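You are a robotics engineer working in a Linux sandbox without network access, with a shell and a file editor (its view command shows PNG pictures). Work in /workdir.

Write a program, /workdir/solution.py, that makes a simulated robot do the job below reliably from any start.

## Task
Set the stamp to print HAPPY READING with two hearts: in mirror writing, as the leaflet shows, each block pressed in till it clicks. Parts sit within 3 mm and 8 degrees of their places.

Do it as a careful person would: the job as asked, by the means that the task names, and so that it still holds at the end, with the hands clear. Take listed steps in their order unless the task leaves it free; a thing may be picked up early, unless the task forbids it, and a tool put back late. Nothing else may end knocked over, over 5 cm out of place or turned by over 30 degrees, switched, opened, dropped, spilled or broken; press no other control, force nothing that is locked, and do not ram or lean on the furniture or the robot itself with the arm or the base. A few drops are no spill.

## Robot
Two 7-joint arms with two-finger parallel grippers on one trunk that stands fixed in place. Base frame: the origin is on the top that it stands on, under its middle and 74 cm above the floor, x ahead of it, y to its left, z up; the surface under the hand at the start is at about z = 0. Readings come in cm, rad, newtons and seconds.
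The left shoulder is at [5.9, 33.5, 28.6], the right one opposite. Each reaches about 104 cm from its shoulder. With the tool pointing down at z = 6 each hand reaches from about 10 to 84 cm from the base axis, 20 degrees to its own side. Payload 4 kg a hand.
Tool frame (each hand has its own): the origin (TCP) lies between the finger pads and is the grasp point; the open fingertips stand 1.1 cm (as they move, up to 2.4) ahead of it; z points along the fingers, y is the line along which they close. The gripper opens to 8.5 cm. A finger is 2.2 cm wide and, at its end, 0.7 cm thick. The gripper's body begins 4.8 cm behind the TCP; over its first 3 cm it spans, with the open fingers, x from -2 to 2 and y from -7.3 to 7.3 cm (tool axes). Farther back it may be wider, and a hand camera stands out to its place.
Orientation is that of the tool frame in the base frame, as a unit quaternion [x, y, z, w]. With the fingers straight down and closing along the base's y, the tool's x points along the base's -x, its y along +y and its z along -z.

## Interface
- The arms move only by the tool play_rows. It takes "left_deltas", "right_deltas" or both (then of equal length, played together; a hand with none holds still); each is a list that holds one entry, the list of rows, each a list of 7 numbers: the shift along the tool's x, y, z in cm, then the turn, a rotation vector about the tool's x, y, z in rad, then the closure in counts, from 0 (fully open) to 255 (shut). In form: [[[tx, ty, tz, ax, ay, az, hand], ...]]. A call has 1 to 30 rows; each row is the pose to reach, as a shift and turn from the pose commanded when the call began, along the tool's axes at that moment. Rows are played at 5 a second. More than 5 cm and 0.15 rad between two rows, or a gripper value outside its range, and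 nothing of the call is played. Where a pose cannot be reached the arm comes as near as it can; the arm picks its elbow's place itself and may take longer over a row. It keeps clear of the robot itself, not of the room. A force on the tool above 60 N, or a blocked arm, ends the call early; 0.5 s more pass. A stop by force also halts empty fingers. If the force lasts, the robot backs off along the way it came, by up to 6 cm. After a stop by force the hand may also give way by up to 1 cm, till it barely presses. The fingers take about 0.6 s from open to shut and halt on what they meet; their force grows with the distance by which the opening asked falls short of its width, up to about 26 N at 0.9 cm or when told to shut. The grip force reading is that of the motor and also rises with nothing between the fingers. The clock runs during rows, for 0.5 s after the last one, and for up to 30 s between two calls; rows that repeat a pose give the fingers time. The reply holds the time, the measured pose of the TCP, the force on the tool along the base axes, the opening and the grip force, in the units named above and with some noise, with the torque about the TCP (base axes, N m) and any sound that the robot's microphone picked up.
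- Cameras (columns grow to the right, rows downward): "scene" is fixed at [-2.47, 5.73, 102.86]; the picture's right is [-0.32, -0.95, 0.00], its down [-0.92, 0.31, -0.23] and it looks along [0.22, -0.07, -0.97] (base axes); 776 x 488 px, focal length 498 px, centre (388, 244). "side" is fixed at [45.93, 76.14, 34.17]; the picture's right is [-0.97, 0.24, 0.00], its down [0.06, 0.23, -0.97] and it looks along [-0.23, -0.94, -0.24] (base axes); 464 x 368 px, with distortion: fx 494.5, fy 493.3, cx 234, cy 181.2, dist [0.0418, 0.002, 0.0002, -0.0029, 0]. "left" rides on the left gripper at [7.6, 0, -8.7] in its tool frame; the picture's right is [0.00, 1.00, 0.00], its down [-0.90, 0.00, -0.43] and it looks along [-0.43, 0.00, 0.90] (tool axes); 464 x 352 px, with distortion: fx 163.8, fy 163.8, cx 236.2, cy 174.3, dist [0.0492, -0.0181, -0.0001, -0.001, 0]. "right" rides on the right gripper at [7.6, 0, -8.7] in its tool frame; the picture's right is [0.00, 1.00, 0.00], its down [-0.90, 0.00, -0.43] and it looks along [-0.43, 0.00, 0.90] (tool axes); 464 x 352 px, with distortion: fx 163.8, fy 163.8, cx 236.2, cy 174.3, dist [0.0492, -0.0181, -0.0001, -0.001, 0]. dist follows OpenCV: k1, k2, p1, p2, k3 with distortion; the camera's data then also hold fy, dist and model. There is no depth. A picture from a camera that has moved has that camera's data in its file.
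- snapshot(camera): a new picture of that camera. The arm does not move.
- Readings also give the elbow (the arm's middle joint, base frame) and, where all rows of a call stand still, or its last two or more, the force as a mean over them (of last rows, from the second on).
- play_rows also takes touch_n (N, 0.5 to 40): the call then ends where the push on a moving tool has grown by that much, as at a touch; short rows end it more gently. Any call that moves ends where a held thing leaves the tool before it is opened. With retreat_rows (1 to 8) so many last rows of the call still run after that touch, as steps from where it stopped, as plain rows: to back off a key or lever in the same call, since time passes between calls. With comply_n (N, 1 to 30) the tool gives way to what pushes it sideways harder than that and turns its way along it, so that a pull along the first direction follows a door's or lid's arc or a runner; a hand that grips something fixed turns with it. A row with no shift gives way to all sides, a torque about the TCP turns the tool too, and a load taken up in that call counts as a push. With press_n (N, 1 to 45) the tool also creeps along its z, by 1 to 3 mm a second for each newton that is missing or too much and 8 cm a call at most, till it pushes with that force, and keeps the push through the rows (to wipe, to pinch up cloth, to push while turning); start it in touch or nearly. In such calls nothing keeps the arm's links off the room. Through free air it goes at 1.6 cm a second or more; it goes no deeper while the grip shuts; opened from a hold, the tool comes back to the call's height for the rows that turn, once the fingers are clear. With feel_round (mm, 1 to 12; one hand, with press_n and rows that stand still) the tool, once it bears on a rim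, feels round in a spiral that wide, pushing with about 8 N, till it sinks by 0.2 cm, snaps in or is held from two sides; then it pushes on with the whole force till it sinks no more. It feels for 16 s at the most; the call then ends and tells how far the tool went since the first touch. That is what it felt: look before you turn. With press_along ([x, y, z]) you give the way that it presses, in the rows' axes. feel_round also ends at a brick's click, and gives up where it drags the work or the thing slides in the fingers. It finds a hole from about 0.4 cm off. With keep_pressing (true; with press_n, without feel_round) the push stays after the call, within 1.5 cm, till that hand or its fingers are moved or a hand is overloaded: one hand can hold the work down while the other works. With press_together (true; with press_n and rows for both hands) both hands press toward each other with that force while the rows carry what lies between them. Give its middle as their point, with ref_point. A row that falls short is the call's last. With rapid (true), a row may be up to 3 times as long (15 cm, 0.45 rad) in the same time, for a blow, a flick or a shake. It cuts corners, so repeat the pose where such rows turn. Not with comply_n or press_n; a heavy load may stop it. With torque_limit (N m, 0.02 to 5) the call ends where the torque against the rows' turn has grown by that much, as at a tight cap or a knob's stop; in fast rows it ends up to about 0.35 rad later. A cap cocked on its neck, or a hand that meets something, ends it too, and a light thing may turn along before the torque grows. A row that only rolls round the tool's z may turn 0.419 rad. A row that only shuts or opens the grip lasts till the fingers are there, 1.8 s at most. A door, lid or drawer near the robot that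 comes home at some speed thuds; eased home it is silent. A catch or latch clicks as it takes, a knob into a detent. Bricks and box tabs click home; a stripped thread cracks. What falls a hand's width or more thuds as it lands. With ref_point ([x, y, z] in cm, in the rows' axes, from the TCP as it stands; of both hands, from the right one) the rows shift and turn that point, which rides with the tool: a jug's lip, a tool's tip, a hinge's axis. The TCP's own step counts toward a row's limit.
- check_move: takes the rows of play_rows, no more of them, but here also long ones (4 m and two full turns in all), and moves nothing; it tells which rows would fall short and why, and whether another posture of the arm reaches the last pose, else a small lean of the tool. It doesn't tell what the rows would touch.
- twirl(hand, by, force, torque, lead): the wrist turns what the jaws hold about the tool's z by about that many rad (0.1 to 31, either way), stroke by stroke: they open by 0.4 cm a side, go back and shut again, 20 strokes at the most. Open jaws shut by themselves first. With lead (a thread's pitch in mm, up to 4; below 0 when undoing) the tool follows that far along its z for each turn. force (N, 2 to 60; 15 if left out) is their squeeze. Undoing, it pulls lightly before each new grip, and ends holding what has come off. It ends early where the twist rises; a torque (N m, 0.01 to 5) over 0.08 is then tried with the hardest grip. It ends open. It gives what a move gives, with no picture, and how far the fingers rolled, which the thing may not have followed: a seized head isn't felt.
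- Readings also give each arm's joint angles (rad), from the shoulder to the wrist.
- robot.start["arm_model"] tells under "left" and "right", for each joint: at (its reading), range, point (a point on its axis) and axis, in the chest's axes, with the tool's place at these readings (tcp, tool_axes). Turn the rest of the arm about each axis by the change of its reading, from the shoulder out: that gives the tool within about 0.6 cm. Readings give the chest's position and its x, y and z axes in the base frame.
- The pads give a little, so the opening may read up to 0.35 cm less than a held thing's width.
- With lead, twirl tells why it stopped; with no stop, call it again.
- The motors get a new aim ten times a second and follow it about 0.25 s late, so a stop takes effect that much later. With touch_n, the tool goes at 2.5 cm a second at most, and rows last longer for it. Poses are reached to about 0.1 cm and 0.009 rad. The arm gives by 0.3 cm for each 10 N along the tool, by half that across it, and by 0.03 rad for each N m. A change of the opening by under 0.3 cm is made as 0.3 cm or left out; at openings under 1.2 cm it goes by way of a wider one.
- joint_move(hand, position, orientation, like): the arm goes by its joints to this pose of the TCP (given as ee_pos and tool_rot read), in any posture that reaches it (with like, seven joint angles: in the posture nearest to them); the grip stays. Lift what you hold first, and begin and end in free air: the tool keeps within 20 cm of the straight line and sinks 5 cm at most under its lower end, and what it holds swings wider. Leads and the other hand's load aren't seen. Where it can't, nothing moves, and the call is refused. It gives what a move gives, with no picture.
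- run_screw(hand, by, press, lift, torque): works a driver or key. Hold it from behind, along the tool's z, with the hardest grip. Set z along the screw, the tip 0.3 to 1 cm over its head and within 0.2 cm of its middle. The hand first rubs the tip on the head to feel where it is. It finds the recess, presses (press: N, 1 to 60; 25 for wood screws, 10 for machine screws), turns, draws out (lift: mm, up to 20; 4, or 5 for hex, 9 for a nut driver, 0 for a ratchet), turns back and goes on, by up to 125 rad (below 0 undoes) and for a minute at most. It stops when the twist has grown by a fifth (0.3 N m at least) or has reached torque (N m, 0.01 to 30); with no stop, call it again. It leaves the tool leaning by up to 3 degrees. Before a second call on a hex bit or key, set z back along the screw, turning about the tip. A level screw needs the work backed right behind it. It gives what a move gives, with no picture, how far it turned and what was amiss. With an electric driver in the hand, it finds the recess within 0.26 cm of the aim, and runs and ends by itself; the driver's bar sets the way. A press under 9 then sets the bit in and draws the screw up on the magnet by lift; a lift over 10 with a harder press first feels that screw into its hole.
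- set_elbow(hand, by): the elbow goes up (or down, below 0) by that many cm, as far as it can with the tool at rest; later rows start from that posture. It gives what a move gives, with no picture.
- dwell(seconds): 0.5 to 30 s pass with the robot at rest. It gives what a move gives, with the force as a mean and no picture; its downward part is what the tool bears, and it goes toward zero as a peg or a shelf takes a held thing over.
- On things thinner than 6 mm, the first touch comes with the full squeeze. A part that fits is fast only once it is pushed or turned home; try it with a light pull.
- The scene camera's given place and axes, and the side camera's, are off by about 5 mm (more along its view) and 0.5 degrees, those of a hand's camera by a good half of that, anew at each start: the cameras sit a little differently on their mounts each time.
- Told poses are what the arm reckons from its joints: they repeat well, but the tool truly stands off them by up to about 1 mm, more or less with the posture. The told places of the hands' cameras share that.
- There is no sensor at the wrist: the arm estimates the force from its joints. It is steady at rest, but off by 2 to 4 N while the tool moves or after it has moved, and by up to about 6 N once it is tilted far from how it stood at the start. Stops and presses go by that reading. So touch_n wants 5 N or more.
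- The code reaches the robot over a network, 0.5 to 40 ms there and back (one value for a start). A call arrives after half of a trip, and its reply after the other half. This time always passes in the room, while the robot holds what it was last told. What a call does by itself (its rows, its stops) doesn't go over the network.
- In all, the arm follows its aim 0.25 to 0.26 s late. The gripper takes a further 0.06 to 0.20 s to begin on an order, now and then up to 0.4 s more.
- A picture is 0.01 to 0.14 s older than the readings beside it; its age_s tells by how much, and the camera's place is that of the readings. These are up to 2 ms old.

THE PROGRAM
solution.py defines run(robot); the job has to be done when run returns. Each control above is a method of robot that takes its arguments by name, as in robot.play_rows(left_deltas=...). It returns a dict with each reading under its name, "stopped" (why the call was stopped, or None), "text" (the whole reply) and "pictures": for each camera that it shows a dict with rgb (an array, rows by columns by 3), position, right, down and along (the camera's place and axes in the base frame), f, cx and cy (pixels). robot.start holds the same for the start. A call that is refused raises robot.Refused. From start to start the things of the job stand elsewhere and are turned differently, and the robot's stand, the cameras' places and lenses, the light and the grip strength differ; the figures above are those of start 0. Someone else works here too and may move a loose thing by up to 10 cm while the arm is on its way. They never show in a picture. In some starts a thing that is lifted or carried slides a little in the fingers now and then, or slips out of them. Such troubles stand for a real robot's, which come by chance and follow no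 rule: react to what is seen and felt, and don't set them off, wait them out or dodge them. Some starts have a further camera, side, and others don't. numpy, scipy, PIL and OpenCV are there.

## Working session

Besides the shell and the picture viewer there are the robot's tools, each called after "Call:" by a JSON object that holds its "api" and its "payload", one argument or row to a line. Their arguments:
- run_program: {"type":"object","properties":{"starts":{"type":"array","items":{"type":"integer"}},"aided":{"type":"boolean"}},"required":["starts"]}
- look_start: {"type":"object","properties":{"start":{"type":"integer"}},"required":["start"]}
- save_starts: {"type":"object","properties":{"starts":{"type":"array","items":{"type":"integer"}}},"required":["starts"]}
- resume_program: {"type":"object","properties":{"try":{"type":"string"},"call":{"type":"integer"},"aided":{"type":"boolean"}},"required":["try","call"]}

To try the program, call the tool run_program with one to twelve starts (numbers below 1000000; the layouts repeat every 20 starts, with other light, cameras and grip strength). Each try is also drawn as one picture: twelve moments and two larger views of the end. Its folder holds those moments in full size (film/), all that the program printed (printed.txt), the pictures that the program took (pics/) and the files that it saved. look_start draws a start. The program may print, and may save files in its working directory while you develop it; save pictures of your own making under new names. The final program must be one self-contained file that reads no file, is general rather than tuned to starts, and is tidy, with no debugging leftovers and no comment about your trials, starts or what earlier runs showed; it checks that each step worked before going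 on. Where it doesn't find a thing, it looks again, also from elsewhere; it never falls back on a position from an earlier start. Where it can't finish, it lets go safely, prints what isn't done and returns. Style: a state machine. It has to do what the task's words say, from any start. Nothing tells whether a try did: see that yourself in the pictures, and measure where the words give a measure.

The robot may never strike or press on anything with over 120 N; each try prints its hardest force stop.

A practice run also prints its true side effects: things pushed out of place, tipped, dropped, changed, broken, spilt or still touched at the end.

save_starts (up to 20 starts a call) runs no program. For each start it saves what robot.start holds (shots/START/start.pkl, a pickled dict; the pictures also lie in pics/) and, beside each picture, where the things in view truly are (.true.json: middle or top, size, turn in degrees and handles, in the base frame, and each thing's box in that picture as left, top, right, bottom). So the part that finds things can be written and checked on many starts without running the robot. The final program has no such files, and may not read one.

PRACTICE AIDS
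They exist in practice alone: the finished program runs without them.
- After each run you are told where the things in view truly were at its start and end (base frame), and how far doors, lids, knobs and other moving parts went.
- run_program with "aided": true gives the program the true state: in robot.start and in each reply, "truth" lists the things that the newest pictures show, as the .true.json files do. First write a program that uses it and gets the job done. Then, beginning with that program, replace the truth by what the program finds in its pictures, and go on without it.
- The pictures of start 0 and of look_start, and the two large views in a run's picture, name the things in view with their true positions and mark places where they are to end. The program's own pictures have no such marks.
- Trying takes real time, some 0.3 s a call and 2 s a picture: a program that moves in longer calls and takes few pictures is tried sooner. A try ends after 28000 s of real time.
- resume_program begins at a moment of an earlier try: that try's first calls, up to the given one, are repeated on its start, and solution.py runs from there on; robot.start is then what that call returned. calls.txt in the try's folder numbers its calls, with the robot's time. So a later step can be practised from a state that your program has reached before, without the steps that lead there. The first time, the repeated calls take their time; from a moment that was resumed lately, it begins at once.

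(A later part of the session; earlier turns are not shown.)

```bash
cd /workdir && cat src/50_cell* src/70_plan*
```

```text
# ---------------------------------------------------------------- what is known of the work place

FACE_ABOVE_FOOT = BLOCK[2] / 2 + GLYPH_HEIGHT
SOCKET_FLOOR = MOUNT_TOP - PEG[2] + 0.1      # where the peg rests before it is pressed in
SUPPORTS = (0.0, MAT[2], SOCKET_FLOOR, MOUNT_TOP)
CUBE = box_skin(Box(np.eye(4), np.array([1.3, 1.3, 1.1])), 9)


def within(pose, size, points, margin=0.0):
    """Whether the points lie over a level rectangle."""
    return (np.abs((points - pose[:3, 3]) @ pose[:3, :2]) < size[:2] / 2 + margin).all(-1)


def face_of(block):
    return place(block.pose, GLYPH)[0]


def standing_on(view, block, support):
    """The block, moved along the line of sight to its face till it stands on this support."""
    face = face_of(block)
    return block._replace(pose=shifted(block.pose, view.at_height(face, support + FACE_ABOVE_FOOT) - face))


def in_line(view, point, other, reach):
    """Whether the line of sight through one point passes the other."""
    return length(view.at_height(point, other[2]) - other) < reach


def block_boxes(block, rounding=0.0):
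    """The room that a loose block takes; one that was only glimpsed gets a match of 0 and more room."""
    if block.match == 0:
        return [Box(block.pose, np.array([0.9, 0.9, 0.4]), 1.0 + rounding)]
    return moved_boxes(block.pose, BLOCK_BOXES, rounding)


class Cell:
    """The latest readings, and where the mat, the mount and the blocks were last seen."""

    def __init__(self, readings):
        self.readings = dict(readings)
        self.clicks = 0
        self.blue = np.zeros((2,) + PLAN.shape[:2], np.float32)
        self.mat = self.mount = None
        self.mount_is_lost = False
        self.loose = []          # the blocks that lie about; unread ones have no label
        self.seated = set()      # the sockets that hold their block
        self.unseen = np.zeros((0, 3))
        self.last_seen = {}      # by label
        self.footings = list(TRUNK)      # the parts of the robot that stand on the top

    def note(self, reply):
        self.readings.update(reply)
        self.clicks += sum(line.count("snap") + line.count("click")
                           for line in reply["text"].splitlines() if "heard" in line)
        for line in reply["text"].splitlines():  #DBG
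            if "heard" in line or "stopped" in line: log('  >>', line)  #DBG
        return reply

    def seat(self, slot):
        return self.mount @ SEATS[slot]

    def surroundings(self):
        """The leaflet that leans behind the mat, and the wall."""
        lean = self.mat @ frame((0, MAT[1] / 2 + 0.5, -MAT[2]), spin(X, np.radians(-32)))
        return [span_box((-45, 0, 0), (45, 30, 33), lean), span_box((58, -150, 0), (90, 150, 200), self.mat)]

    def seated_boxes(self, rounding=0.0):
        return seated_boxes(self.mount, self.seated, rounding)

    def stamp(self, rounding=0.0):
        """The mount and the blocks that are set in it."""
        return [] if self.mount is None else moved_boxes(self.mount, [MOUNT_BOX], rounding) + self.seated_boxes(rounding)

    def loose_boxes(self, without=None, rounding=0.0):
        return [box for block in self.loose if block is not without for box in block_boxes(block, rounding)]

    def things(self, without=None):
        mat = span_box(MAT * [-0.5, -0.5, -1], MAT * [0.5, 0.5, 0], self.mat)
        return [TABLE, mat] + self.stamp() + self.loose_boxes(without)

    def support(self, point):
        if within(self.mount, MOUNT, point):
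            return MOUNT_TOP
        return MAT[2] * within(self.mat, MAT, point, 0.2)

    def nearest(self, point, reach):
        """The loose block at this point, if there is one."""
        near = [block for block in self.loose if length((block.pose[:3, 3] - point)[:2]) < reach]
        return min(near, key=lambda block: length(block.pose[:3, 3] - point), default=None)

    def replace(self, old, new=None):
        self.loose = [block for block in self.loose if block is not old] + ([] if new is None else [new])

    def find_mat(self, views, weight=1.0):
        """Add what the pictures show of the blue mat to the earlier ones."""
        for view in views:
            plan = plan_view(view, ramp(view.log[..., 2] - view.log[..., 0], 0.1, 0.3), MAT[2], self.stamp())
            self.blue += weight * np.array([plan, np.abs(plan)])
        match, pose = find_rectangle(self.blue[0] / (self.blue[1] + 1e-3), MAT, MAT[2], np.radians(steps(2, 0.5) - 90))
        if match > 0.4:
            self.mat = pose
        return match > 0.4

    def spot_mount(self, views, boxes=()):
        """Roughly where the brown mount lies, turned the way it was last or else as the mat, if it shows."""
        plans = [plan_view(view, ramp(view.log[..., 0] - view.log[..., 1], 0.03, 0.22), MOUNT_TOP, boxes) for view in views]
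        plan = np.sum(plans, 0) / np.maximum(1, np.abs(plans).sum(0)) * within(self.mat, MAT, PLAN, 4)
        former = yaw_of(self.mat if self.mount is None else self.mount)
        match, pose = find_rectangle(np.float32(plan), MOUNT, MOUNT_TOP, former + np.radians(np.arange(-90, 90, 5)))
        return pose if match > 0.2 else None

    def mount_guesses(self, view, boxes):
        """Where the mount may be: at its former place, near it, or wherever the picture shows its colour."""
        yield self.mount
        for rough in (lambda: self.mount, lambda: self.spot_mount([view], boxes)):
            if (guess := rough()) is not None:
                yield search_mount(view, guess, [*boxes, *seated_boxes(guess, self.seated, 0.5)])

    def track_mount(self, view, boxes=(), doubt=1.0):
        """Fit the mount to the picture, wherever it is in it. Gives its marks, or None if it is not there."""
        for guess in self.mount_guesses(view, boxes):
            moved = self.mount_is_lost or guess is not self.mount
            mount, marks = fit_mount(view, guess, self.seated, [*boxes, *self.loose_boxes()], max(doubt, 3 * moved))
            if bears_out(view, marks, mount, moved):
                self.mount, self.mount_is_lost = mount, False
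                return marks
        log('  MOUNT LOST')  #DBG
        self.mount_is_lost = True
        return None

    def shows_mount(self, view, boxes):
        points = place(self.mount, MOUNT_EDGES.points)
        return (view.shows(points, [*boxes, *self.seated_boxes(0.3)]) & (length(points - view.eye) < 30)).sum() > 80

    def read_seat(self, view, slot):
        """How well the picture shows the right glyph, the right way round, in this socket."""
        reading = match_face([view], self.seat(slot), TEXT[slot], [0.1, 0.1, 0, 0, 0, 0.05])
        log('  seat', slot, '%.2f' % reading.match, difference(self.seat(slot), reading.pose)[[0, 1, 5]])  #DBG
        return reading.match * (apart(reading.pose, self.seat(slot)) < 0.2)

    def forget_search(self):
        """Count the whole top within reach as not yet searched."""
        points = place(self.mat, grid(steps(48, 3), np.arange(-39, 15, 3.0), [1]).reshape(-1, 3))
        self.unseen = points[(points[:, 0] > -3) & (gap(points, self.footings) > 0.5)]

    def sight_blocks(self, view, boxes):
        """The loose blocks in a picture: those with their face up, and patches of wood that are none of them."""
        low, high = ground_below(view, 2.9), ground_below(view, MOUNT_TOP + 2)
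        open_top = ((low - self.mat[:3, 3]) @ self.mat[:3, 1] < MAT[1] / 2 - 1.5) & (low[..., 0] > -8)
        over_mount = within(self.mount, MOUNT, high, 0.5)
        faces = []
        for block in find_faces(view, low, open_top & view.shows(low, [*boxes, *self.stamp()])):
            on_mat = standing_on(view, block, MAT[2])
            faces.append(on_mat if within(self.mat, MAT, face_of(on_mat), 0.2) else standing_on(view, block, 0.0))
        raised = find_faces(view, high, over_mount & view.shows(view.at_height(high, 4.9), [*boxes, *self.seated_boxes()]))
        faces += [standing_on(view, block, MOUNT_TOP - 0.3) for block in raised]
        blocks, boxes = [], list(boxes)
        for block in sorted(faces, key=lambda block: -block.match):
            if not any(in_line(view, face_of(block), face_of(other), 1.5) for other in blocks):
                blocks.append(block)
                boxes += block_boxes(block, 0.3)
        clear = open_top & view.shows(view.at_height(low, 0), boxes + self.stamp(0.3))
        for point in find_wood(view, low, clear):
            point = view.at_height(point, 1.3 + MAT[2] * within(self.mat, MAT, view.at_height(point, 1.7)))
            blocks.append(Reading(0, None, frame(point)))
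        return blocks

    def observe(self, view, boxes=()):
        """Bring the loose blocks up to date with a picture. Gives those that it shows."""
        def plain(points):
            sight = view.eye - points
            clear = view.shows(points[..., None, :] + CUBE, [*boxes, *self.stamp(-0.3)]).all(-1)
            return clear & (length(sight) < 30) & (sight[..., 2] > 0.72 * length(sight))

        def same(old, new):
            return in_line(view, new.pose[:3, 3], old.pose[:3, 3], 1.5 if new.label else 2.0)

        seen = self.sight_blocks(view, boxes)
        kept = [old for old in self.loose
                if not (plain(old.pose[:3, 3]) or any(same(old, new) and new.label and not old.match for new in seen))]
        self.loose = kept + [new for new in seen if not any(same(old, new) for old in kept)]
        self.unseen = self.unseen[~plain(self.unseen)]
        self.last_seen.update({block.label: block.pose[:3, 3] for block in self.loose})
        return seen


# ---------------------------------------------------------------- choosing a grip and a place

WOOD_MIDDLE = WOOD[0].pose[:3, 3]
APPROACH = 4.5
STEEPEST = np.cos(np.radians(62))

Grip = namedtuple("Grip", "tool axis width opening angle cost")     # the tool's pose in the block's frame
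Plan = namedtuple("Plan", "cost hand grip posture in_seat rest")    # it ends in the seat or else put to rest


def possible_grips():
    """All ways to take a block by two of its wooden sides, the firmest being the cheapest."""
    grips = []
    for quarter, angle, depth, shift in itertools.product(range(4), range(-165, 181, 15), (-0.1, 0.25, 0.6),
                                                          (0, 0.25, -0.25, 0.6, -0.6, 1.2, -1.2)):
        rotation = spin(Z, quarter * np.pi / 2) @ TOOL_DOWN @ spin(Y, np.radians(angle))
        axis, width = (X, BLOCK[0]) if quarter % 2 else (Y, BLOCK[1])
        side = grid(steps(1.0, 0.1), steps(0.6, 0.1)).reshape(-1, 2) @ [np.cross(axis, Z), Z] @ rotation
        area = 0.01 * ((np.abs(side[:, 0] - shift) < 1.1) & (side[:, 2] < depth)).sum()
        if area > 0.6:
            tool = frame(WOOD_MIDDLE, rotation) @ frame((shift, 0, depth - fingertip(width)))
            cost = 2.5 / area + 0.6 * abs(shift)
            grips += [Grip(tool, axis, width, width + 1.9, angle, cost), Grip(tool, axis, width, width + 0.8, angle, cost + 1)]
    return grips


GRIPS = possible_grips()
SETTING_GRIPS = [grip for grip in GRIPS if grip.angle == 0 and grip.axis is Y]


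def rough_grips(block):
    """Grips that take no heed of how the block is turned; it may turn as the fingers shut."""
    turns = [inverse(block.pose) @ level(*block.pose[:3, 3], yaw) for yaw in np.radians([0, 30, 60])]
    return [grip._replace(tool=turn @ grip.tool, axis=None, opening=4.8)
            for turn in turns for grip in GRIPS if grip.opening > grip.width + 1]


def backed_off(poses):
    return poses @ frame(-APPROACH * Z)


def clearance(hand, poses, grip, things, opening):
    """The least room around the fingers while they come, shut or open, and go, at each pose."""
    tries = ((poses, grip.width), (poses, opening), (poses @ frame(-1.5 * Z), opening), (backed_off(poses), opening))
    return np.min([hand.room(pose, gripper_skin(round(width, 1)), things) for pose, width in tries], 0)


def from_above(tools):
    """Whether the fingers point down steeply enough, and close about level."""
    return (-tools[..., 2, 2] > STEEPEST) & (np.abs(tools[..., 2, 1]) < 0.5)


def workable_grips(hand, block, grips):
    """Those of the grips by which this hand can take the block where it lies, with their costs and postures."""
    tools = block.pose @ [grip.tool for grip in grips]
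    things = [box for box in hand.cell.things(block) if gap(block.pose[None, :3, 3], [box], 20)[0] < 18]
    kinds = {}
    for k in np.flatnonzero(from_above(tools)):
        kinds.setdefault((*tools[k, :3, :3].round(3).ravel(), grips[k].opening), []).append(k)
    options = []
    for members in kinds.values():
        poses, grip = tools[members], grips[members[0]]
        postures, reach = hand.postures(np.array([[backed_off(poses[0]), poses[0], shifted(poses[0], APPROACH * Z)]]))
        if np.isfinite(reach[0]):
            room = clearance(hand, poses, grip, things, grip.opening)
            cost = reach[0] + 0.25 * hand.effort(postures[0]) + 3 * (1 + poses[0, 2, 2]) + 5 * np.maximum(0, 0.5 - room)
            options += [(cost[n] + grips[k].cost, grips[k], postures[0]) for n, k in enumerate(members) if room[n] > 0.17]
    return sorted(options, key=lambda option: option[0])


def hover_above(tool):
    return shifted(tool, (CLEAR_HEIGHT - MOUNT_TOP + PEG[2]) * Z)


def plan_setting(hand, block, slot):
    """The best way for this hand to take an upright block straight to its socket."""
    cell, plans = hand.cell, []
    options = workable_grips(hand, block, SETTING_GRIPS)
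    for turn in (0, np.pi)[:1 + (block.label in REVERSIBLE)] if options else ():
        in_seat = level(0, 0, 0, turn)
        tools = np.array([cell.seat(slot) @ in_seat @ grip.tool for _, grip, _ in options])
        postures, reach = hand.postures(np.stack([hover_above(tools), tools], 1))
        for (cost, grip, posture), tool, goal_posture, goal_cost in zip(options, tools, postures, reach):
            cost += goal_cost + 0.2 * np.abs(goal_posture - posture).max()
            if cost < min((plan.cost for plan in plans), default=np.inf):
                room = clearance(hand, tool[None], grip, cell.things(block), grip.width + 0.8)[0]
                if room > 0.05:
                    plans.append(Plan(cost + 6 * max(0, 0.3 - room), hand, grip, posture, in_seat, None))
    return min(plans, key=lambda plan: plan.cost, default=None)


def free_spots(cell, block, count=5):
    """Some places on the mat with much room around them, within easy reach of both arms."""
    spots = place(cell.mat, grid(steps(28, 2), np.arange(-12, 8, 2.0), [0]).reshape(-1, 3))
    room = gap(spots + Z, cell.things(block)[2:], 9.0)
    worth = room - 0.12 * np.abs(spots[:, 1]) + 0.3 * gap(spots, cell.footings, 25.0) - 100 * (room < 3.5)
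    chosen = []
    for _ in range(count):
        chosen.append(spots[worth.argmax()])
        worth -= 20 * (length(spots - chosen[-1]) < 9)
    return np.array(chosen)


def retaking(hand, poses, things):
    """For a block put down in each of these poses, the cost of the next grip, which turns it further or sets it."""
    angle, costs = (135, 45, 0)[round(poses[0, 2, 2]) + 1], []
    for grip in sorted((grip for grip in GRIPS if abs(grip.angle) == angle), key=lambda grip: grip.cost)[:8]:
        tools = poses @ grip.tool
        for taker in (hand, hand.other) if from_above(tools[0]) else ():
            room = taker.room(tools, gripper_skin(round(grip.opening, 1)), things)
            costs.append(taker.postures(np.stack([backed_off(tools), tools], 1))[1] + 20 * (room < 0.5))
    return np.min(costs + [np.full(len(poses), 20)], 0)


def plan_putting(hand, grip, rotation, spots, posture, block=None):
    """The cost, the block's pose and the arm's posture for the best way to put a block down turned like this."""
    yaws = spin(Z, np.radians(np.arange(0, 360, 30)))
    goals = np.concatenate([resting(yaws @ rotation, spot) for spot in spots])
    tools, things = goals @ grip.tool, hand.cell.things(block)
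    postures, cost = hand.postures(np.stack([shifted(tools, APPROACH * Z), tools, backed_off(tools)], 1))
    room = np.minimum(clearance(hand, tools, grip, things[2:], grip.width + 0.8),
                      gap(place(goals, BLOCK_SKIN), things[2:]).min(1))
    cost += 0.4 * np.abs(postures - posture).max(1) + 2 * np.maximum(0, 1.5 - room) + np.repeat(range(len(spots)), len(yaws)) / 4
    cost[room < 0.6] = np.inf
    if np.isfinite(cost).any():
        cost[np.isfinite(cost)] += retaking(hand, goals[np.isfinite(cost)], things[2:])
    return cost.min(), goals[cost.argmin()], postures[cost.argmin()]


def rest_options(block, grip):
    """How the block can be put down from this grip: its rotation, and a cost that grows the less upright it is."""
    for rotation in block.pose[None, :3, :3] if grip.axis is None else spin(grip.axis, np.arange(4) * np.pi / 2):
        tool = resting(rotation, np.zeros(3)) @ grip.tool
        if from_above(tool) and place(tool, gripper_skin(round(grip.width, 1)))[:, 2].min() > 0.15:
            yield rotation, 12 * (1 - rotation[2, 2]) + 3 * (1 + tool[2, 2])


def plan_staging(hand, block, grips):
    """The best way for this hand to move a block to a free place, as near to upright as it can."""
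    moves, spots = [], free_spots(hand.cell, block)
    for cost, grip, posture in workable_grips(hand, block, grips):
        moves += [(cost + rest_cost, grip, posture, rotation) for rotation, rest_cost in rest_options(block, grip)]
    tried, plans = set(), []
    for cost, grip, posture, rotation in sorted(moves, key=lambda move: move[0]):
        kind = tuple((rotation @ grip.tool[:3, :3]).round(2).ravel())
        if kind not in tried and len(plans) < 3:
            tried.add(kind)
            goal_cost = plan_putting(hand, grip, rotation, spots, posture, block)[0]
            if np.isfinite(goal_cost):
                plans.append(Plan(cost + goal_cost + 10, hand, grip, posture, None, rotation))
    return min(plans, key=lambda plan: plan.cost, default=None)
```

```bash
cd /workdir && cat src/40_view* src/42_faces* src/43_mount* src/44_wood*
```

```text
# ---------------------------------------------------------------- pictures

def lookup(image, pixels):
    """The image's values at these pixels."""
    count = pixels.size // 2
    table = np.zeros((count // 512 + 1, 512, 2), np.float32)
    table.reshape(-1, 2)[:count] = pixels.reshape(-1, 2)
    values = cv2.remap(image, table, None, cv2.INTER_LINEAR, borderMode=cv2.BORDER_REPLICATE)
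    return values.reshape((-1,) + image.shape[2:])[:count].reshape(pixels.shape[:-1] + image.shape[2:])


def grid(*axes):
    return np.stack(np.meshgrid(*axes, indexing="ij"), -1)


def steps(reach, step):
    return np.arange(-round(reach / step), round(reach / step) + 1) * step


PLAN_STEP = 0.25
PLAN = grid(np.arange(0, 65, PLAN_STEP), np.arange(-70, 70, PLAN_STEP), [0])[:, :, 0]


def told_pose(picture):
    return frame(picture["position"], np.array([picture[axis] for axis in ("right", "down", "along")]).T)


def colour_cast(picture):
    """By how much the logarithms of a camera's colours are off, judged by the bluest large thing, the mat."""
    colours = np.log(cv2.blur(np.float32(picture["rgb"]), (9, 9)) + 6).reshape(-1, 3)
    colours = colours[colours[:, 1] > min(3.5, np.median(colours[:, 1]))]
    blueness = colours[:, 2] - colours[:, 0]
    low, high = np.percentile(blueness, [90, 96])
    mat = np.median(colours[(blueness >= low) & (blueness <= high)], 0)
    return np.float32(np.clip(mat - mat[1] - MAT_COLOUR, -0.25, 0.25))


class View:
    """A picture without distortion, its camera's pose, and the boxes that block its sight."""

    def __init__(self, picture, pose, blinds, cast=0.0):
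        self.pose, self.blinds = pose, list(blinds)
        self.lens = np.array([[picture["f"], 0, picture["cx"]],
                              [0, picture.get("fy", picture["f"]), picture["cy"]], [0, 0, 1]])
        self.size = np.array(picture["rgb"].shape[1::-1])
        self.source = cv2.initUndistortRectifyMap(self.lens, np.array(picture.get("dist", np.zeros(5))), None,
                                                  self.lens, tuple(self.size), cv2.CV_32FC2)[0]
        self.rgb = cv2.remap(np.float32(picture["rgb"]), self.source, None, cv2.INTER_LANCZOS4,
                             borderMode=cv2.BORDER_REPLICATE).clip(0, 255)
        self.log, self.green = np.log(self.rgb + 6) - cast, self.rgb[..., 1].copy()

    @property
    def eye(self):
        return self.pose[:3, 3]

    def pixels(self, points, pose=None):
        pose = self.pose if pose is None else pose
        seen = (points - pose[:3, 3]) @ (pose[:3, :3] @ self.lens.T)
        return seen[..., :2] / np.maximum(seen[..., 2:], 1e-3)

    def rays(self, pixels):
        """The directions of sight through these pixels."""
        rays = np.insert(pixels, 2, 1, -1) @ (self.pose[:3, :3] @ np.linalg.inv(self.lens)).T
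        return rays / length(rays)[..., None]

    def at_height(self, point, height):
        """Where the line of sight through the point is at this height."""
        return self.eye + (point - self.eye) * ((height - self.eye[2]) / (point[..., 2:] - self.eye[2]))

    def shows(self, points, boxes=()):
        pixels = self.pixels(points)
        within = [((where > 2) & (where < self.size - 3)).all(-1) for where in (pixels, lookup(self.source, pixels))]
        return within[0] & within[1] & ~hidden(self.eye, points, self.blinds + list(boxes))

    def sample(self, image, points):
        return lookup(image, self.pixels(points))


def ramp(values, zero, one):
    return np.clip((values - zero) / (one - zero), 0, 1)


def plan_view(view, match, height, boxes=()):
    """A map of the work top at this height: 1 where the pixels match, -1 where not, 0 where unseen."""
    points = PLAN + height * Z
    near = ramp(length(points - view.eye) / (view.eye[2] - height), 2.2, 1.4)
    return np.float32((2 * view.sample(np.float32(match), points) - 1) * near * view.shows(points, boxes))


def find_rectangle(plan, size, height, yaws):
    """How well a level rectangle can cover the matching part of a map, up to 1, and its pose there."""
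    offsets = grid(*[steps(length(size[:2]) / 2 + 2, PLAN_STEP)] * 2)
    fits = []
    for yaw in yaws:
        out = (np.abs(offsets @ spin(Z, yaw)[:2, :2]) - size[:2] / 2).max(-1)
        kernel = np.float32(2 * ramp(out, PLAN_STEP / 2, -PLAN_STEP / 2) - ramp(out, 2.5, 1.5))
        cover = cv2.filter2D(plan, -1, kernel, borderType=cv2.BORDER_CONSTANT) / np.abs(kernel).sum()
        fits.append((cover.max(), level(*PLAN.reshape(-1, 3)[cover.argmax(), :2], height, yaw)))
    return max(fits, key=lambda fit: fit[0])


# ---------------------------------------------------------------- the blocks' faces

BOWL = [(56, -73), (56, 74), (-12, 75), (-44, 61), (-57, 32), (-44, 3), (-16, -11), (56, -12)]
LOBE = [(0, -49), (62, 10), (70, 35), (58, 56), (35, 61), (15, 48), (0, 30)]
GLYPHS = {      # the mirrored strokes, in tenths of a mm
    "*": [LOBE + [(-x, y) for x, y in LOBE[::-1]]],
    "A": [[(-56, -73), (0, 72), (56, -73)], [(-38, -29), (38, -29)]],
    "D": [[(56, -74), (56, 74), (10, 74), (-29, 59), (-53, 22), (-53, -22), (-29, -59), (10, -74), (56, -74)]],
    "E": [[(-45, 74), (56, 74), (56, -74), (-45, -74)], [(-24, 0), (56, 0)]],
    "G": [[(-39, 60), (-7, 75), (26, 65), (51, 33), (56, -9), (40, -49), (9, -71), (-24, -67), (-51, -41),
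           (-52, -8), (-9, -8)]],
    "H": [[(-57, 73), (-57, -73)], [(57, 73), (57, -73)], [(-57, 0), (57, 0)]],
    "I": [[(-26, 74), (26, 74)], [(-26, -74), (26, -74)], [(0, 74), (0, -74)]],
    "N": [[(-57, 73), (-56, -72), (56, 72), (57, -73)]],
    "P": [BOWL],
    "R": [BOWL, [(-2, -11), (-56, -72)]],
    "Y": [[(-56, 73), (0, 0), (56, 73)], [(0, 0), (0, -73)]],
}
REVERSIBLE = "HIN"      # these look the same after half a turn
GLYPH_HEIGHT = 1.19
GLYPH = GLYPH_HEIGHT * Z[None]
FACE = grid(steps(0.9, 0.1), steps(1.0, 0.1), [GLYPH_HEIGHT]).reshape(-1, 3)
GROUND_STEP = 1 / 6
DISC = np.array([cell for cell in itertools.product(range(-6, 7), repeat=2) if length(cell) < 6.2])
DISC_YAWS = np.radians(np.arange(0, 360, 10))

Reading = namedtuple("Reading", "match label pose")


def draw_glyph(label):
    canvas = np.zeros((301, 301), np.uint8)
    strokes = [np.int32(stroke) + 150 for stroke in GLYPHS[label]]
    cv2.polylines(canvas, strokes, False, 255, 27)
    if label == "*":
        cv2.fillPoly(canvas, strokes, 255)
    return cv2.GaussianBlur(np.float32(canvas) / 255, (0, 0), 7)


def standardised(values):
    values = values - values.mean(-1, keepdims=True)
    return values / (length(values)[..., None] + 1e-6)


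DRAWINGS = {label: draw_glyph(label) for label in GLYPHS}
INK = {label: lookup(drawing, FACE[:, :2] * 100 + 150) for label, drawing in DRAWINGS.items()}
DISC_PATTERNS = np.vstack([standardised(-lookup(drawing, DISC @ spin(Z, DISC_YAWS)[:, :2, :2] * GROUND_STEP * 100 + 150))
                           for drawing in DRAWINGS.values()])


def refine(misfit, pose, spread, rounds=5):
    """The pose with the least misfit, its shifts and turns each likely within the spread."""
    free = np.flatnonzero(spread)
    probes = 0.04 * np.vstack([np.zeros(6), np.eye(6)[free], -np.eye(6)[free]])
    trust, change = 1 / np.array(spread, float)[free] ** 2, np.zeros(6)
    for _ in range(rounds):
        values = misfit(nudged(pose, change + probes))
        rates = np.subtract(*np.split(values[1:], 2)) / 0.08
        change[free] -= np.linalg.solve(rates @ rates.T + np.diag(trust), rates @ values[0] + trust * change[free])
    return nudged(pose, change)


def ink_by_darkness(view, label):
    return -view.green


def ink_by_colour(view, label):
    """Noisier than darkness, but not misled by shadows."""
    return view.log @ np.float32([1, -1, 0] if label == "*" else [-0.5, -0.5, 1])


def fit_face(views, guess, label, spread, ink=ink_by_darkness):
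    """Fit the glyph to the pictures; the match is the worst of them, 1 at best."""
    parts, images = [view.shows(place(guess, FACE)) for view in views], [ink(view, label) for view in views]
    if min(part.mean() for part in parts) < 0.7:
        return Reading(0.0, label, guess)

    def misfits(poses):
        return [standardised(view.sample(image, place(poses, FACE[part]))) - standardised(INK[label][part])
                for view, image, part in zip(views, images, parts)]

    pose = refine(lambda poses: 40 * np.hstack(misfits(poses)), guess, spread)
    match = 1 - max(length(misfit) for misfit in misfits(pose)) ** 2 / 2
    return Reading(match * has_face_colours(views[-1], pose, label, parts[-1]), label, pose)


def match_face(views, guess, label, spread):
    """Fit a glyph that is known, whatever shadows lie on it."""
    reading = fit_face(views, guess, label, spread)
    if reading.match > 0.92:
        return reading
    return max(reading, fit_face(views, guess, label, spread, ink_by_colour), key=lambda fit: fit.match)


def has_face_colours(view, pose, label, part):
    colours, share = view.sample(view.log, place(pose, FACE[part])), INK[label][part]
    plate, ink = colours[share < 0.2], colours[share > 0.7]
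    warmth = plate[:, 0] - plate[:, 2]
    red, green, blue = np.median(ink, 0) - np.median(plate, 0)
    if not -0.3 < np.median(warmth) < 0.55 or np.ptp(np.percentile(warmth, [15, 85])) > 0.45:
        return False
    return green < -0.5 and red > green + 0.5 if label == "*" else green < -0.25 and red < min(green, blue) + 0.15


def ground_below(view, height):
    """A fine level grid over what the camera sees sharply enough."""
    reach = min(30, 1.4 * (view.eye[2] - height))
    return view.eye * [1, 1, 0] + grid(*[steps(reach, GROUND_STEP)] * 2, [height])[:, :, 0]


def peaks(image, least):
    """The places of the peaks in an image of the ground, the highest first."""
    places = np.argwhere((image >= cv2.dilate(image, np.ones((15, 15)))) & (image > least))
    return places[np.argsort(-image[tuple(places.T)])]


def find_faces(view, ground, searched):
    """The glyphs that face up at about the ground's height, within its searched part."""
    green = view.sample(view.green, ground)
    closed = cv2.morphologyEx(green, cv2.MORPH_CLOSE, cv2.getStructuringElement(cv2.MORPH_ELLIPSE, (11, 11)))
    places = np.argwhere(searched & (cv2.blur(1 - green / (closed + 1), (9, 9)) > 0.08))
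    padded = np.pad(green, 6, "edge")

    def matches(places):
        patches = padded[places[:, :1] + DISC[:, 0] + 6, places[:, 1:] + DISC[:, 1] + 6]
        return (standardised(patches) @ DISC_PATTERNS.T).reshape(len(places), len(GLYPHS), len(DISC_YAWS))

    best = np.zeros_like(green)
    for part in np.array_split(places, len(places) // 5000 + 1):
        best[tuple(part.T)] = matches(part).max((1, 2))
    readings = []
    for peak in peaks(best, 0.65):
        nearby = np.clip(peak + grid(*[np.arange(-2, 3)] * 2).reshape(-1, 2), 0, len(green) - 1)
        scores, fits = matches(nearby).swapaxes(0, 1), []
        for label, score in zip(GLYPHS, scores):
            if score.max() > scores.max() - 0.12:
                spot, turn = np.unravel_index(score.argmax(), score.shape)
                guess = level(*ground[tuple(nearby[spot])] - GLYPH_HEIGHT * Z, DISC_YAWS[turn])
                fits.append(fit_face([view], guess, label, [0.3, 0.3, 0, 0, 0, 0.2]))
        readings.append(max(fits, key=lambda fit: fit.match))
    return [reading for reading in readings if reading.match > 0.8]


# ---------------------------------------------------------------- the mount

Edges = namedtuple("Edges", "points normals")
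Marks = namedtuple("Marks", "points pixels normals weights")    # points of the mount, and where a picture shows them


def outline(middle, size, spacing):
    """Points along the sides of a level rectangle, clear of its corners, with their normals."""
    points, normals = [], []
    for (axis, across), side in itertools.product(((0, 1), (1, 0)), (1, -1)):
        for along in steps(size[across] / 2 - 0.3 - spacing / 2, spacing):
            normals.append(side * np.eye(3)[axis])
            points.append(middle + normals[-1] * size[axis] / 2 + np.eye(3)[across] * along)
    return np.array([points, normals])


MOUNT_EDGES = Edges(*np.hstack([outline(0, MOUNT, 0.4)]
                               + [outline(socket, SOCKET, 0.3) * [[[1]], [[-1]]] for socket in SOCKETS]))


def edge_marks(view, mount, reach, boxes):
    """Where the picture shows the sockets and the silhouette of a mount that lies near this pose."""
    offsets, (points, normals) = steps(reach, 0.03), MOUNT_EDGES
    outer = (np.abs(points) > MOUNT / 2 - 0.01).any(1)
    wall_shows = outer & (((place(inverse(mount), view.eye[None]) - points) * normals).sum(1) > 0)
    points = points - wall_shows[:, None] * MOUNT[2] * Z
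    shown = view.shows(place(mount, points + normals * np.r_[-0.2, 0.2][:, None, None]), boxes).all(0)
    points, normals, trust = points[shown], normals[shown], np.where(wall_shows[shown], 0.25, 1)
    lines = place(mount, points[:, None] + normals[:, None] * offsets[:, None])
    across = 0.1 * normals[:, None] @ mount[:3, :3].T
    contrast = length(view.sample(view.rgb, lines + across) - view.sample(view.rgb, lines - across))
    peak = (contrast * (1 - 0.5 * (offsets / reach) ** 2)).argmax(1)
    strength = contrast[np.arange(len(peak)), peak]
    weights = np.maximum(contrast - 0.6 * strength[:, None], 1e-9) * (np.abs(offsets - offsets[peak, None]) < 0.2)
    found = place(mount, points + normals * (weights @ offsets / weights.sum(1))[:, None])
    pixels = view.pixels(found)
    along = view.pixels(found + 0.1 * np.cross(Z, normals) @ mount[:3, :3].T) - pixels
    return Marks(points, pixels, along[:, ::-1] * [1, -1] / length(along)[:, None],
                 trust * (strength > 0.12 * length(view.sample(view.rgb, found))))


def glyph_marks(view, mount, slots, boxes):
    """Where the picture shows the glyphs that are set in these sockets; each counts as several marks."""
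    for slot in slots:
        seat = mount @ SEATS[slot]
        sight = view.eye - seat[:3, 3]
        if view.shows(place(seat, FACE), boxes).all() and length(sight) < min(24, 1.5 * sight[2]):
            reading = match_face([view], seat, TEXT[slot], [0.2, 0.2, 0, 0, 0, 0.05])
            yield from 3 * [Marks(place(SEATS[slot], GLYPH), view.pixels(place(reading.pose, GLYPH)), normal[None],
                                  [reading.match > 0.8]) for normal in np.eye(2)]


def mark_misses(view, marks, mount, camera=None):
    """By how many pixels each mark is off its place, times its weight; one that was not found has none."""
    return ((view.pixels(place(mount, marks.points), camera) - marks.pixels) * marks.normals).sum(1) * marks.weights


def robust_fit(misses, spread, start=0.0):
    """The changes, each likely within its spread, that leave the least misses in pixels."""
    spread = np.array(spread)
    return least_squares(lambda change: np.r_[np.arcsinh(misses(change) / 0.25), 2 * change / spread],
                         start + 0 * spread, x_scale=np.minimum(spread, 0.1), ftol=1e-4).x


def fit_mount(view, guess, slots, boxes, doubt):
    """The mount's pose by its edges and by the glyphs in these sockets, and the marks for them."""
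    spread, change = doubt * np.array([0.4, 0.4, 0.08, 0.003, 0.003, 0.05]), np.zeros(6)
    for reach in (0.45, 0.3, 0.3):
        mount = nudged(guess, change)
        parts = [edge_marks(view, mount, reach, [*boxes, *seated_boxes(mount, slots, 0.1)]),
                 *glyph_marks(view, mount, slots, boxes)]
        marks = Marks(*map(np.concatenate, zip(*parts)))
        change = robust_fit(lambda change: mark_misses(view, marks, nudged(guess, change)), spread, change)
    return nudged(guess, change), marks


def bears_out(view, marks, mount, moved):
    """Whether the marks agree with this pose. The sockets repeat, so a moved mount must show an end or glyphs."""
    agreeing = (marks.weights > 0) & (np.abs(mark_misses(view, marks, mount)) < 0.7)
    x, _, z = marks.points.T
    telling = [x > MOUNT[0] / 2 - 0.01, x < 0.01 - MOUNT[0] / 2, z > 0]
    verdicts = [agreeing[part].mean() > 0.4 for part in telling if part.sum() > 10]
    return agreeing.sum() > max(45, 0.65 * len(agreeing)) and all(verdicts) and len(verdicts) >= moved


def calibrate(views, marks, mount):
    """The camera's correction and the mount's pose that explain several views of the mount together."""
    def misses(change):
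        pose, correction = nudged(mount, change[:6]), nudged(np.eye(4), change[6:])
        return np.concatenate([mark_misses(view, found, pose, view.pose @ correction)[found.weights > 0]
                               for view, found in zip(views, marks)])

    change = robust_fit(misses, [5, 5, 0.08, 0.003, 0.003, 1, 0.4, 0.4, 0.7, 0.006, 0.006, 0.006])
    return nudged(np.eye(4), change[6:]), nudged(mount, change[:6]), np.median(np.abs(misses(change)))


def search_mount(view, guess, boxes):
    """The pose near the guess at which the mount's edges show the most contrast."""
    changes = grid(steps(1.5, 0.25), steps(1.5, 0.25), [0], [0], [0], steps(0.09, 0.03)).reshape(-1, 6)
    poses = nudged(guess, changes)
    points, normals = (part[view.shows(place(guess, MOUNT_EDGES.points), boxes)][::2] for part in MOUNT_EDGES)
    top, void = (view.sample(view.log[..., 0], place(poses, points + side * normals)) for side in (-0.2, 0.2))
    return poses[np.clip(top - void, -0.3, 0.3).sum(1).argmax()]


# ---------------------------------------------------------------- the blocks' wooden bodies

WOOD = [span_box((-1.05, -1.15, -0.45), (1.05, 1.15, 0.85)), span_box((-0.65, -0.8, -1.25), (0.65, 0.8, 0))]
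PLATE = span_box((-1.03, -1.13, 0.85), (1.03, 1.13, 1.1))
RESTS = np.array([np.eye(3), spin(X, np.pi), spin(X, np.pi / 2), spin(Y, np.pi / 2), spin(X, 1.1), spin(Y, 1.05)])
WINDOW = np.array([cell for cell in grid(*[steps(2.8, 0.13)] * 2, [0]).reshape(-1, 3) if length(cell) < 2.8])


def resting(rotations, spot):
    """Blocks turned like this that rest on the level of the spot, their middles above it."""
    lowest = (BLOCK_CORNERS @ rotations.swapaxes(-1, -2))[..., 2].min(-1)
    return frame(spot - lowest[..., None] * Z, rotations)


def wood_tone(view, points, on_mount):
    """A measure in which the blocks' wood stands out from the table and the mat, or from the mount."""
    red, green, blue = np.moveaxis(view.sample(view.log, points), -1, 0)
    warmth = np.maximum(0.15, np.minimum(red - blue, 4 * green - 3 * blue - red + 0.6))      # but not that of red ink
    return 2 * green - 1.4 * red if on_mount else warmth


def find_wood(view, ground, searched, on_mount=False):
    """Points of the ground through which the camera sees a patch of wood as large as a block."""
    def opened(image, size):
        return cv2.morphologyEx(image, cv2.MORPH_OPEN, cv2.getStructuringElement(cv2.MORPH_ELLIPSE, (size, size)))

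    tone = cv2.blur(wood_tone(view, ground, on_mount), (3, 3))
    wood = opened(np.float32(ramp(tone - opened(tone, 31), 0.1, 0.3) * searched), 7)
    return ground[tuple(peaks(cv2.GaussianBlur(wood, (0, 0), 4), 0.3).T)]


def cover(poses, box, eye, rays):
    """How much of each line of sight this part of a block covers, for many poses."""
    poses = poses @ box.pose
    origin, rays = (eye - poses[..., None, :3, 3]) @ poses[..., :3, :3], rays @ poses[..., :3, :3]
    x, y, z = box.half
    widths = np.abs(rays) @ [[0, z, y], [z, 0, x], [y, x, 0]]
    outside = ((np.abs(np.cross(origin, rays)) - widths) / np.sqrt(1.0001 - rays ** 2)).max(-1)
    return ramp(outside, 0.14, -0.14)


class Silhouette:
    """The wood that one picture shows around a point."""

    def __init__(self, view, point, boxes, on_mount):
        facing = Rotation.align_vectors([view.eye - point], [Z])[0].as_matrix()
        points, radius = point + WINDOW @ facing.T, length(WINDOW)
        tone, shown = wood_tone(view, points, on_mount), view.shows(points + 3 * (points - view.eye) / length(point - view.eye), boxes)
        ground, wood = np.median(tone[radius > 2]), np.percentile(tone[radius < 1.3], 70)
        contrast = np.clip(wood - ground, 0.2, 0.35)
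        self.wood = ramp(tone, ground + 0.2 * contrast, ground + 0.8 * contrast)[shown]
        self.eye, self.points = view.eye, points[shown]
        self.rays = (self.points - view.eye) / length(self.points - view.eye)[:, None]

    def expected(self, poses):
        wood = np.maximum(*(cover(poses, box, self.eye, self.rays) for box in WOOD))
        face_first = ((self.eye - poses[..., :3, 3]) * poses[..., :3, 2]).sum(-1) > 0.85
        return np.maximum(0, wood - face_first[..., None] * cover(poses, PLATE, self.eye, self.rays))

    def centred(self, poses):
        """The poses, shifted on the level so that their wood is centred on the wood seen."""
        seen, expected = (share @ self.points / (share.sum(-1, keepdims=True) + 1e-6)
                          for share in (self.wood, self.expected(poses)))
        sight = self.rays.mean(0)
        return shifted(poses, seen - expected - (seen - expected)[:, 2:] * sight / sight[2])


def fit_body(views, spot, boxes=(), on_mount=False):
    """The pose of a block that rests near the spot, by its silhouettes."""
    silhouettes = [Silhouette(view, spot + 1.2 * Z, boxes, on_mount) for view in views]
    amount = sum((silhouette.wood ** 2).sum() for silhouette in silhouettes) + 1e-6

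    def misfit(poses):
        return np.concatenate([each.expected(poses) - each.wood for each in silhouettes], -1)

    def reading(pose):
        sunk = max(0, spot[2] - 0.1 - place(pose, BLOCK_CORNERS)[:, 2].min())
        return Reading(1 - length(misfit(pose)) ** 2 / amount - 0.3 * sunk, None, pose)

    fits = []
    for rest in RESTS:
        poses = resting(spin(Z, np.radians(np.arange(0, 360, 18))) @ rest, spot)
        poses = np.mean([each.centred(poses) for each in silhouettes], 0)
        misses = length(misfit(poses))
        dips = np.flatnonzero((misses <= np.roll(misses, 1)) & (misses <= np.roll(misses, -1)))
        fits += [reading(refine(misfit, poses[k], [1, 1, 0, 0, 0, 1], 4)) for k in sorted(dips, key=misses.item)[:3]]
    fits.sort(key=lambda fit: -fit.match)
    if fits[0].match > 0.9:
        return fits[0]
    leaning = [reading(refine(misfit, fit.pose, [1, 1, 0.5, 0.5, 0.5, 1], 8)) for fit in fits[:10]]
    return max(fits[:1] + leaning, key=lambda fit: fit.match + 0.04 * (fit is fits[0]))


def body_match(view, pose, boxes, on_mount):
    """How well a picture bears out a block's pose: by any glyph on its face if that shows, or else by its wood."""
    sight = view.eye - pose[:3, 3]
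    if sight @ pose[:3, 2] > 0.7 * length(sight):
        guesses = pose @ frame((0, 0, 0), spin(Z, np.arange(4) * np.pi / 2))
        return max(fit_face([view], guess, label, [0.1, 0.1, 0.1, 0, 0, 0]).match for guess in guesses for label in GLYPHS)
    silhouette = Silhouette(view, pose[:3, 3], boxes, on_mount)
    expected = silhouette.expected(pose)
    return 2 * expected @ silhouette.wood / (expected @ expected + silhouette.wood @ silhouette.wood + 1e-6)
```

Call:
{"api": "run_program", "payload": {
  "starts": [1,2,4,5,6],
  "aided": true
}}

```text
start 1: the program ran to its end; ended at 703 s after 482 calls; force stops 0; side effects: none; picture: runs/015_start1/film.png
truly, at the start (base frame, cm): stamp mount middle [29.5, -15.5, 2.1], turned -90.0 degrees; stamp block middle [39.1, -28.6, 2.1], turned -78.0 degrees; stamp block middle [39.2, -17.0, 2.1], turned -140.0 degrees; stamp block middle [24.1, 4.6, 2.1], turned -118.0 degrees; stamp block middle [40.2, -12.3, 2.1], turned -55.0 degrees; stamp block middle [21.2, -22.8, 2.1], turned 29.0 degrees; stamp block middle [41.5, -1.5, 2.1], turned -116.0 degrees; stamp block middle [8.9, -2.5, 1.3], turned 20.0 degrees; stamp block middle [14.6, 7.6, 1.1], turned 4.0 degrees; stamp block middle [9.2, -16.4, 1.3], turned -28.0 degrees; stamp block middle [20.7, -15.2, 2.1], turned -157.0 degrees; stamp block middle [33.9, 6.6, 2.1], turned -149.0 degrees; stamp block middle [43.9, -30.5, 2.1], turned -85.0 degrees; stamp block middle [25.7, -28.1, 2.1], turned 32.0 degrees; stamp block middle [13.4, -47.5, 1.3], turned 138.0 degrees; greeting stamp leaflet middle [62.9, -14.8, 13.3], turned -90.0 degrees
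truly, at the end (base frame, cm): stamp mount middle [29.6, -15.7, 2.1], turned -90.0 degrees; stamp block middle [32.1, -22.4, 3.9], turned -90.0 degrees; stamp block middle [32.1, -20.2, 3.9], turned -90.0 degrees; stamp block middle [27.1, -17.9, 3.9], turned -90.0 degrees; stamp block middle [32.1, -13.4, 3.9], turned -90.0 degrees; stamp block middle [32.1, -15.7, 3.9], turned -90.0 degrees; stamp block middle [32.1, -11.2, 3.9], turned -90.0 degrees; stamp block middle [32.2, -8.9, 3.9], turned -90.0 degrees; stamp block middle [27.1, -22.4, 3.9], turned -90.0 degrees; stamp block middle [27.1, -20.2, 3.9], turned -90.0 degrees; stamp block middle [32.1, -17.9, 3.9], turned -90.0 degrees; stamp block middle [27.1, -15.7, 3.9], turned -90.0 degrees; stamp block middle [27.1, -13.4, 3.9], turned -90.0 degrees; stamp block middle [27.1, -11.2, 3.9], turned -90.0 degrees; stamp block middle [27.2, -8.9, 3.9], turned -90.0 degrees; colour wheel leaflet middle [63.4, -52.0, 101.3], turned -90.0 degrees
inspect: the left hand did not arrive: it fell short
carry: the left hand did not arrive: stopped in row 1 (left hand): the held thing left the tool; the commanded pose is now the measured one
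carry: the left hand did not arrive: stopped in row 2 (left hand): the held thing left the tool; the commanded pose is now the measured one
The stamp is set.

start 2: the program ran to its end; ended at 855 s after 532 calls; force stops 0; side effects: none; picture: runs/015_start2/film.png
truly, at the start (base frame, cm): stamp mount middle [34.4, -9.5, 2.1], turned -169.0 degrees; stamp block middle [36.7, -21.7, 2.1], turned -93.0 degrees; stamp block middle [40.8, 7.5, 2.1], turned -49.0 degrees; stamp block middle [12.7, 20.6, 1.3], turned -83.0 degrees; stamp block middle [33.6, 15.0, 2.1], turned -99.0 degrees; stamp block middle [22.8, -28.9, 2.1], turned -160.0 degrees; stamp block middle [40.1, 15.8, 2.1], turned 33.0 degrees; stamp block middle [24.9, 29.0, 2.1], turned 63.0 degrees; stamp block middle [9.8, 7.5, 1.3], turned 75.0 degrees; stamp block middle [10.3, -8.8, 1.3], turned -143.0 degrees; stamp block middle [20.1, 24.1, 2.1], turned -176.0 degrees; stamp block middle [27.7, 8.7, 2.1], turned -19.0 degrees; stamp block middle [35.5, -26.2, 2.1], turned 46.0 degrees; stamp block middle [8.1, -24.2, 1.3], turned 0.0 degrees; stamp block middle [12.9, -9.8, 1.3], turned 161.0 degrees; greeting stamp leaflet middle [61.0, -5.5, 13.3], turned -90.0 degrees
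truly, at the end (base frame, cm): stamp mount middle [27.5, -2.5, 2.1], turned -168.0 degrees; stamp block middle [21.4, -6.4, 3.9], turned -168.0 degrees; stamp block middle [23.6, -5.9, 3.9], turned 12.0 degrees; stamp block middle [25.8, -5.5, 3.9], turned -168.0 degrees; stamp block middle [28.0, -5.0, 3.9], turned -168.0 degrees; stamp block middle [30.2, -4.5, 3.9], turned -168.0 degrees; stamp block middle [32.4, -4.0, 3.9], turned -168.0 degrees; stamp block middle [34.6, -3.6, 3.9], turned -168.0 degrees; stamp block middle [20.4, -1.5, 3.9], turned -168.0 degrees; stamp block middle [22.6, -1.1, 3.9], turned -168.0 degrees; stamp block middle [24.8, -0.6, 3.9], turned -168.0 degrees; stamp block middle [27.0, -0.1, 3.9], turned -168.0 degrees; stamp block middle [29.2, 0.4, 3.9], turned 12.0 degrees; stamp block middle [31.3, 0.8, 3.9], turned 13.0 degrees; stamp block middle [33.5, 1.3, 3.9], turned -169.0 degrees; colour wheel leaflet middle [63.4, -42.0, 101.3], turned -90.0 degrees
carry: the left hand did not arrive: stopped in row 14 (left hand): the held thing left the tool; the commanded pose is now the measured one
inspect: what looked like a block is none
A block is not where it was seen.
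A block is not where it was seen.
approach: the block does not lie as it did
inspect: the mount is not where it was
put_down: the left hand did not arrive: stopped in row 4 (left hand): the held thing left the tool; the commanded pose is now the measured one
approach: the block does not lie as it did
The stamp is set.

start 4: the program ran to its end; ended at 789 s after 497 calls; force stops 0; side effects: none; picture: runs/015_start4/film.png
truly, at the start (base frame, cm): stamp mount middle [34.3, -19.3, 2.1], turned 158.0 degrees; stamp block middle [25.2, -3.9, 2.1], turned 94.0 degrees; stamp block middle [23.5, -35.2, 2.1], turned -90.0 degrees; stamp block middle [22.9, 15.5, 2.1], turned 146.0 degrees; stamp block middle [38.5, -3.8, 2.1], turned 171.0 degrees; stamp block middle [14.8, -38.4, 2.1], turned -96.0 degrees; stamp block middle [30.4, -3.0, 2.1], turned 124.0 degrees; stamp block middle [9.4, 16.0, 1.2], turned -78.0 degrees; stamp block middle [19.2, -15.3, 2.1], turned -34.0 degrees; stamp block middle [19.1, -6.3, 2.1], turned -135.0 degrees; stamp block middle [6.2, 7.9, 1.3], turned 134.0 degrees; stamp block middle [35.2, -30.6, 2.1], turned 51.0 degrees; stamp block middle [28.2, -32.5, 2.1], turned 95.0 degrees; stamp block middle [5.2, -23.7, 1.3], turned -56.0 degrees; stamp block middle [18.9, -26.2, 2.1], turned -2.0 degrees; greeting stamp leaflet middle [57.4, -11.7, 13.3], turned -90.0 degrees
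truly, at the end (base frame, cm): stamp mount middle [34.4, -19.4, 2.1], turned 158.0 degrees; stamp block middle [41.6, -19.6, 3.9], turned -22.0 degrees; stamp block middle [39.5, -18.7, 3.9], turned -21.0 degrees; stamp block middle [37.5, -17.9, 3.9], turned -22.0 degrees; stamp block middle [35.4, -17.1, 3.9], turned -22.0 degrees; stamp block middle [33.3, -16.3, 3.9], turned -21.0 degrees; stamp block middle [31.2, -15.4, 3.9], turned -21.0 degrees; stamp block middle [29.1, -14.6, 3.9], turned -22.0 degrees; stamp block middle [39.8, -24.2, 3.9], turned -21.0 degrees; stamp block middle [37.7, -23.4, 3.9], turned -21.0 degrees; stamp block middle [35.6, -22.6, 3.9], turned -22.0 degrees; stamp block middle [33.5, -21.7, 3.9], turned -21.0 degrees; stamp block middle [31.4, -20.9, 3.9], turned 159.0 degrees; stamp block middle [29.3, -20.1, 3.9], turned -21.0 degrees; stamp block middle [27.2, -19.3, 3.9], turned -21.0 degrees
approach: the right hand has no free way
approach: the right hand has no free way
A block is not where it was seen.
A block is not where it was seen.
A block is not where it was seen.
A block is not where it was seen.
The stamp is set.

start 5: the program ran to its end; ended at 656 s after 456 calls; force stops 0; side effects: none; picture: runs/015_start5/film.png
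truly, at the start (base frame, cm): stamp mount middle [24.5, -0.5, 2.1], turned -90.0 degrees; stamp block middle [31.0, -22.8, 2.1], turned 17.0 degrees; stamp block middle [33.5, -4.4, 2.1], turned 154.0 degrees; stamp block middle [21.9, 14.0, 2.1], turned -30.0 degrees; stamp block middle [28.6, -16.6, 2.1], turned 124.0 degrees; stamp block middle [23.8, -34.3, 2.1], turned -58.0 degrees; stamp block middle [34.3, 17.4, 2.1], turned -20.0 degrees; stamp block middle [9.8, 11.0, 1.2], turned -80.0 degrees; stamp block middle [21.8, 34.0, 2.1], turned -169.0 degrees; stamp block middle [19.9, -18.4, 2.1], turned -54.0 degrees; stamp block middle [2.2, 17.7, 1.3], turned 119.0 degrees; stamp block middle [36.9, -10.5, 2.1], turned -55.0 degrees; stamp block middle [36.5, -20.3, 2.1], turned 35.0 degrees; stamp block middle [23.1, -29.8, 2.1], turned -146.0 degrees; stamp block middle [15.4, 4.2, 2.1], turned -103.0 degrees; greeting stamp leaflet middle [56.1, 11.6, 13.3], turned -90.0 degrees
truly, at the end (base frame, cm): stamp mount middle [24.6, -0.5, 2.1], turned -90.0 degrees; stamp block middle [27.1, -7.2, 3.9], turned -90.0 degrees; stamp block middle [27.1, -5.0, 3.9], turned 90.0 degrees; stamp block middle [27.1, -2.7, 3.9], turned -90.0 degrees; stamp block middle [27.1, -0.5, 3.9], turned -90.0 degrees; stamp block middle [27.1, 1.8, 3.9], turned -90.0 degrees; stamp block middle [27.1, 4.0, 3.9], turned -90.0 degrees; stamp block middle [27.1, 6.3, 3.9], turned -90.0 degrees; stamp block middle [22.1, -7.2, 3.9], turned -90.0 degrees; stamp block middle [22.1, -5.0, 3.9], turned -90.0 degrees; stamp block middle [22.1, -2.7, 3.9], turned -90.0 degrees; stamp block middle [22.1, -0.5, 3.9], turned -91.0 degrees; stamp block middle [22.1, 1.8, 3.9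], turned 90.0 degrees; stamp block middle [22.1, 4.0, 3.9], turned -90.0 degrees; stamp block middle [22.1, 6.3, 3.9], turned -90.0 degrees
The stamp is set.

start 6: the program ran to its end; ended at 771 s after 516 calls; force stops 0; side effects: none; picture: runs/015_start6/film.png
truly, at the start (base frame, cm): stamp mount middle [28.0, -14.7, 2.1], turned -90.0 degrees; stamp block middle [44.3, -10.8, 2.1], turned 115.0 degrees; stamp block middle [38.9, -20.8, 2.1], turned -1.0 degrees; stamp block middle [12.9, -2.8, 1.3], turned 30.0 degrees; stamp block middle [38.6, 4.6, 2.1], turned 102.0 degrees; stamp block middle [15.5, -24.9, 1.2], turned -111.0 degrees; stamp block middle [38.3, 9.6, 2.1], turned 17.0 degrees; stamp block middle [13.3, 5.3, 1.3], turned -6.0 degrees; stamp block middle [19.1, -13.0, 2.1], turned -142.0 degrees; stamp block middle [12.9, -17.6, 1.3], turned 130.0 degrees; stamp block middle [17.7, -5.7, 2.1], turned -26.0 degrees; stamp block middle [39.2, 16.5, 2.1], turned 59.0 degrees; stamp block middle [34.7, -26.6, 2.1], turned 113.0 degrees; stamp block middle [27.5, -39.8, 2.1], turned 110.0 degrees; stamp block middle [16.1, -31.8, 1.3], turned -40.0 degrees; greeting stamp leaflet middle [61.7, -6.0, 13.3], turned -88.0 degrees
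truly, at the end (base frame, cm): stamp mount middle [28.1, -14.9, 2.1], turned -90.0 degrees; stamp block middle [30.6, -21.7, 3.9], turned -90.0 degrees; stamp block middle [30.6, -19.4, 3.9], turned 90.0 degrees; stamp block middle [25.6, -17.2, 3.9], turned -91.0 degrees; stamp block middle [30.6, -14.9, 3.9], turned -90.0 degrees; stamp block middle [30.6, -12.7, 3.9], turned -91.0 degrees; stamp block middle [30.6, -10.4, 3.9], turned -91.0 degrees; stamp block middle [30.6, -8.2, 3.9], turned -90.0 degrees; stamp block middle [25.6, -21.7, 3.9], turned -91.0 degrees; stamp block middle [25.6, -19.4, 3.9], turned -91.0 degrees; stamp block middle [30.6, -17.2, 3.9], turned -90.0 degrees; stamp block middle [25.6, -14.9, 3.9], turned -91.0 degrees; stamp block middle [25.6, -12.7, 3.9], turned 89.0 degrees; stamp block middle [25.6, -10.4, 3.9], turned 89.0 degrees; stamp block middle [25.6, -8.2, 3.9], turned -90.0 degrees; colour wheel leaflet middle [63.4, -42.0, 101.3], turned -90.0 degrees
A block is not where it was seen.
inspect: the mount is not where it was
The stamp is set.
```

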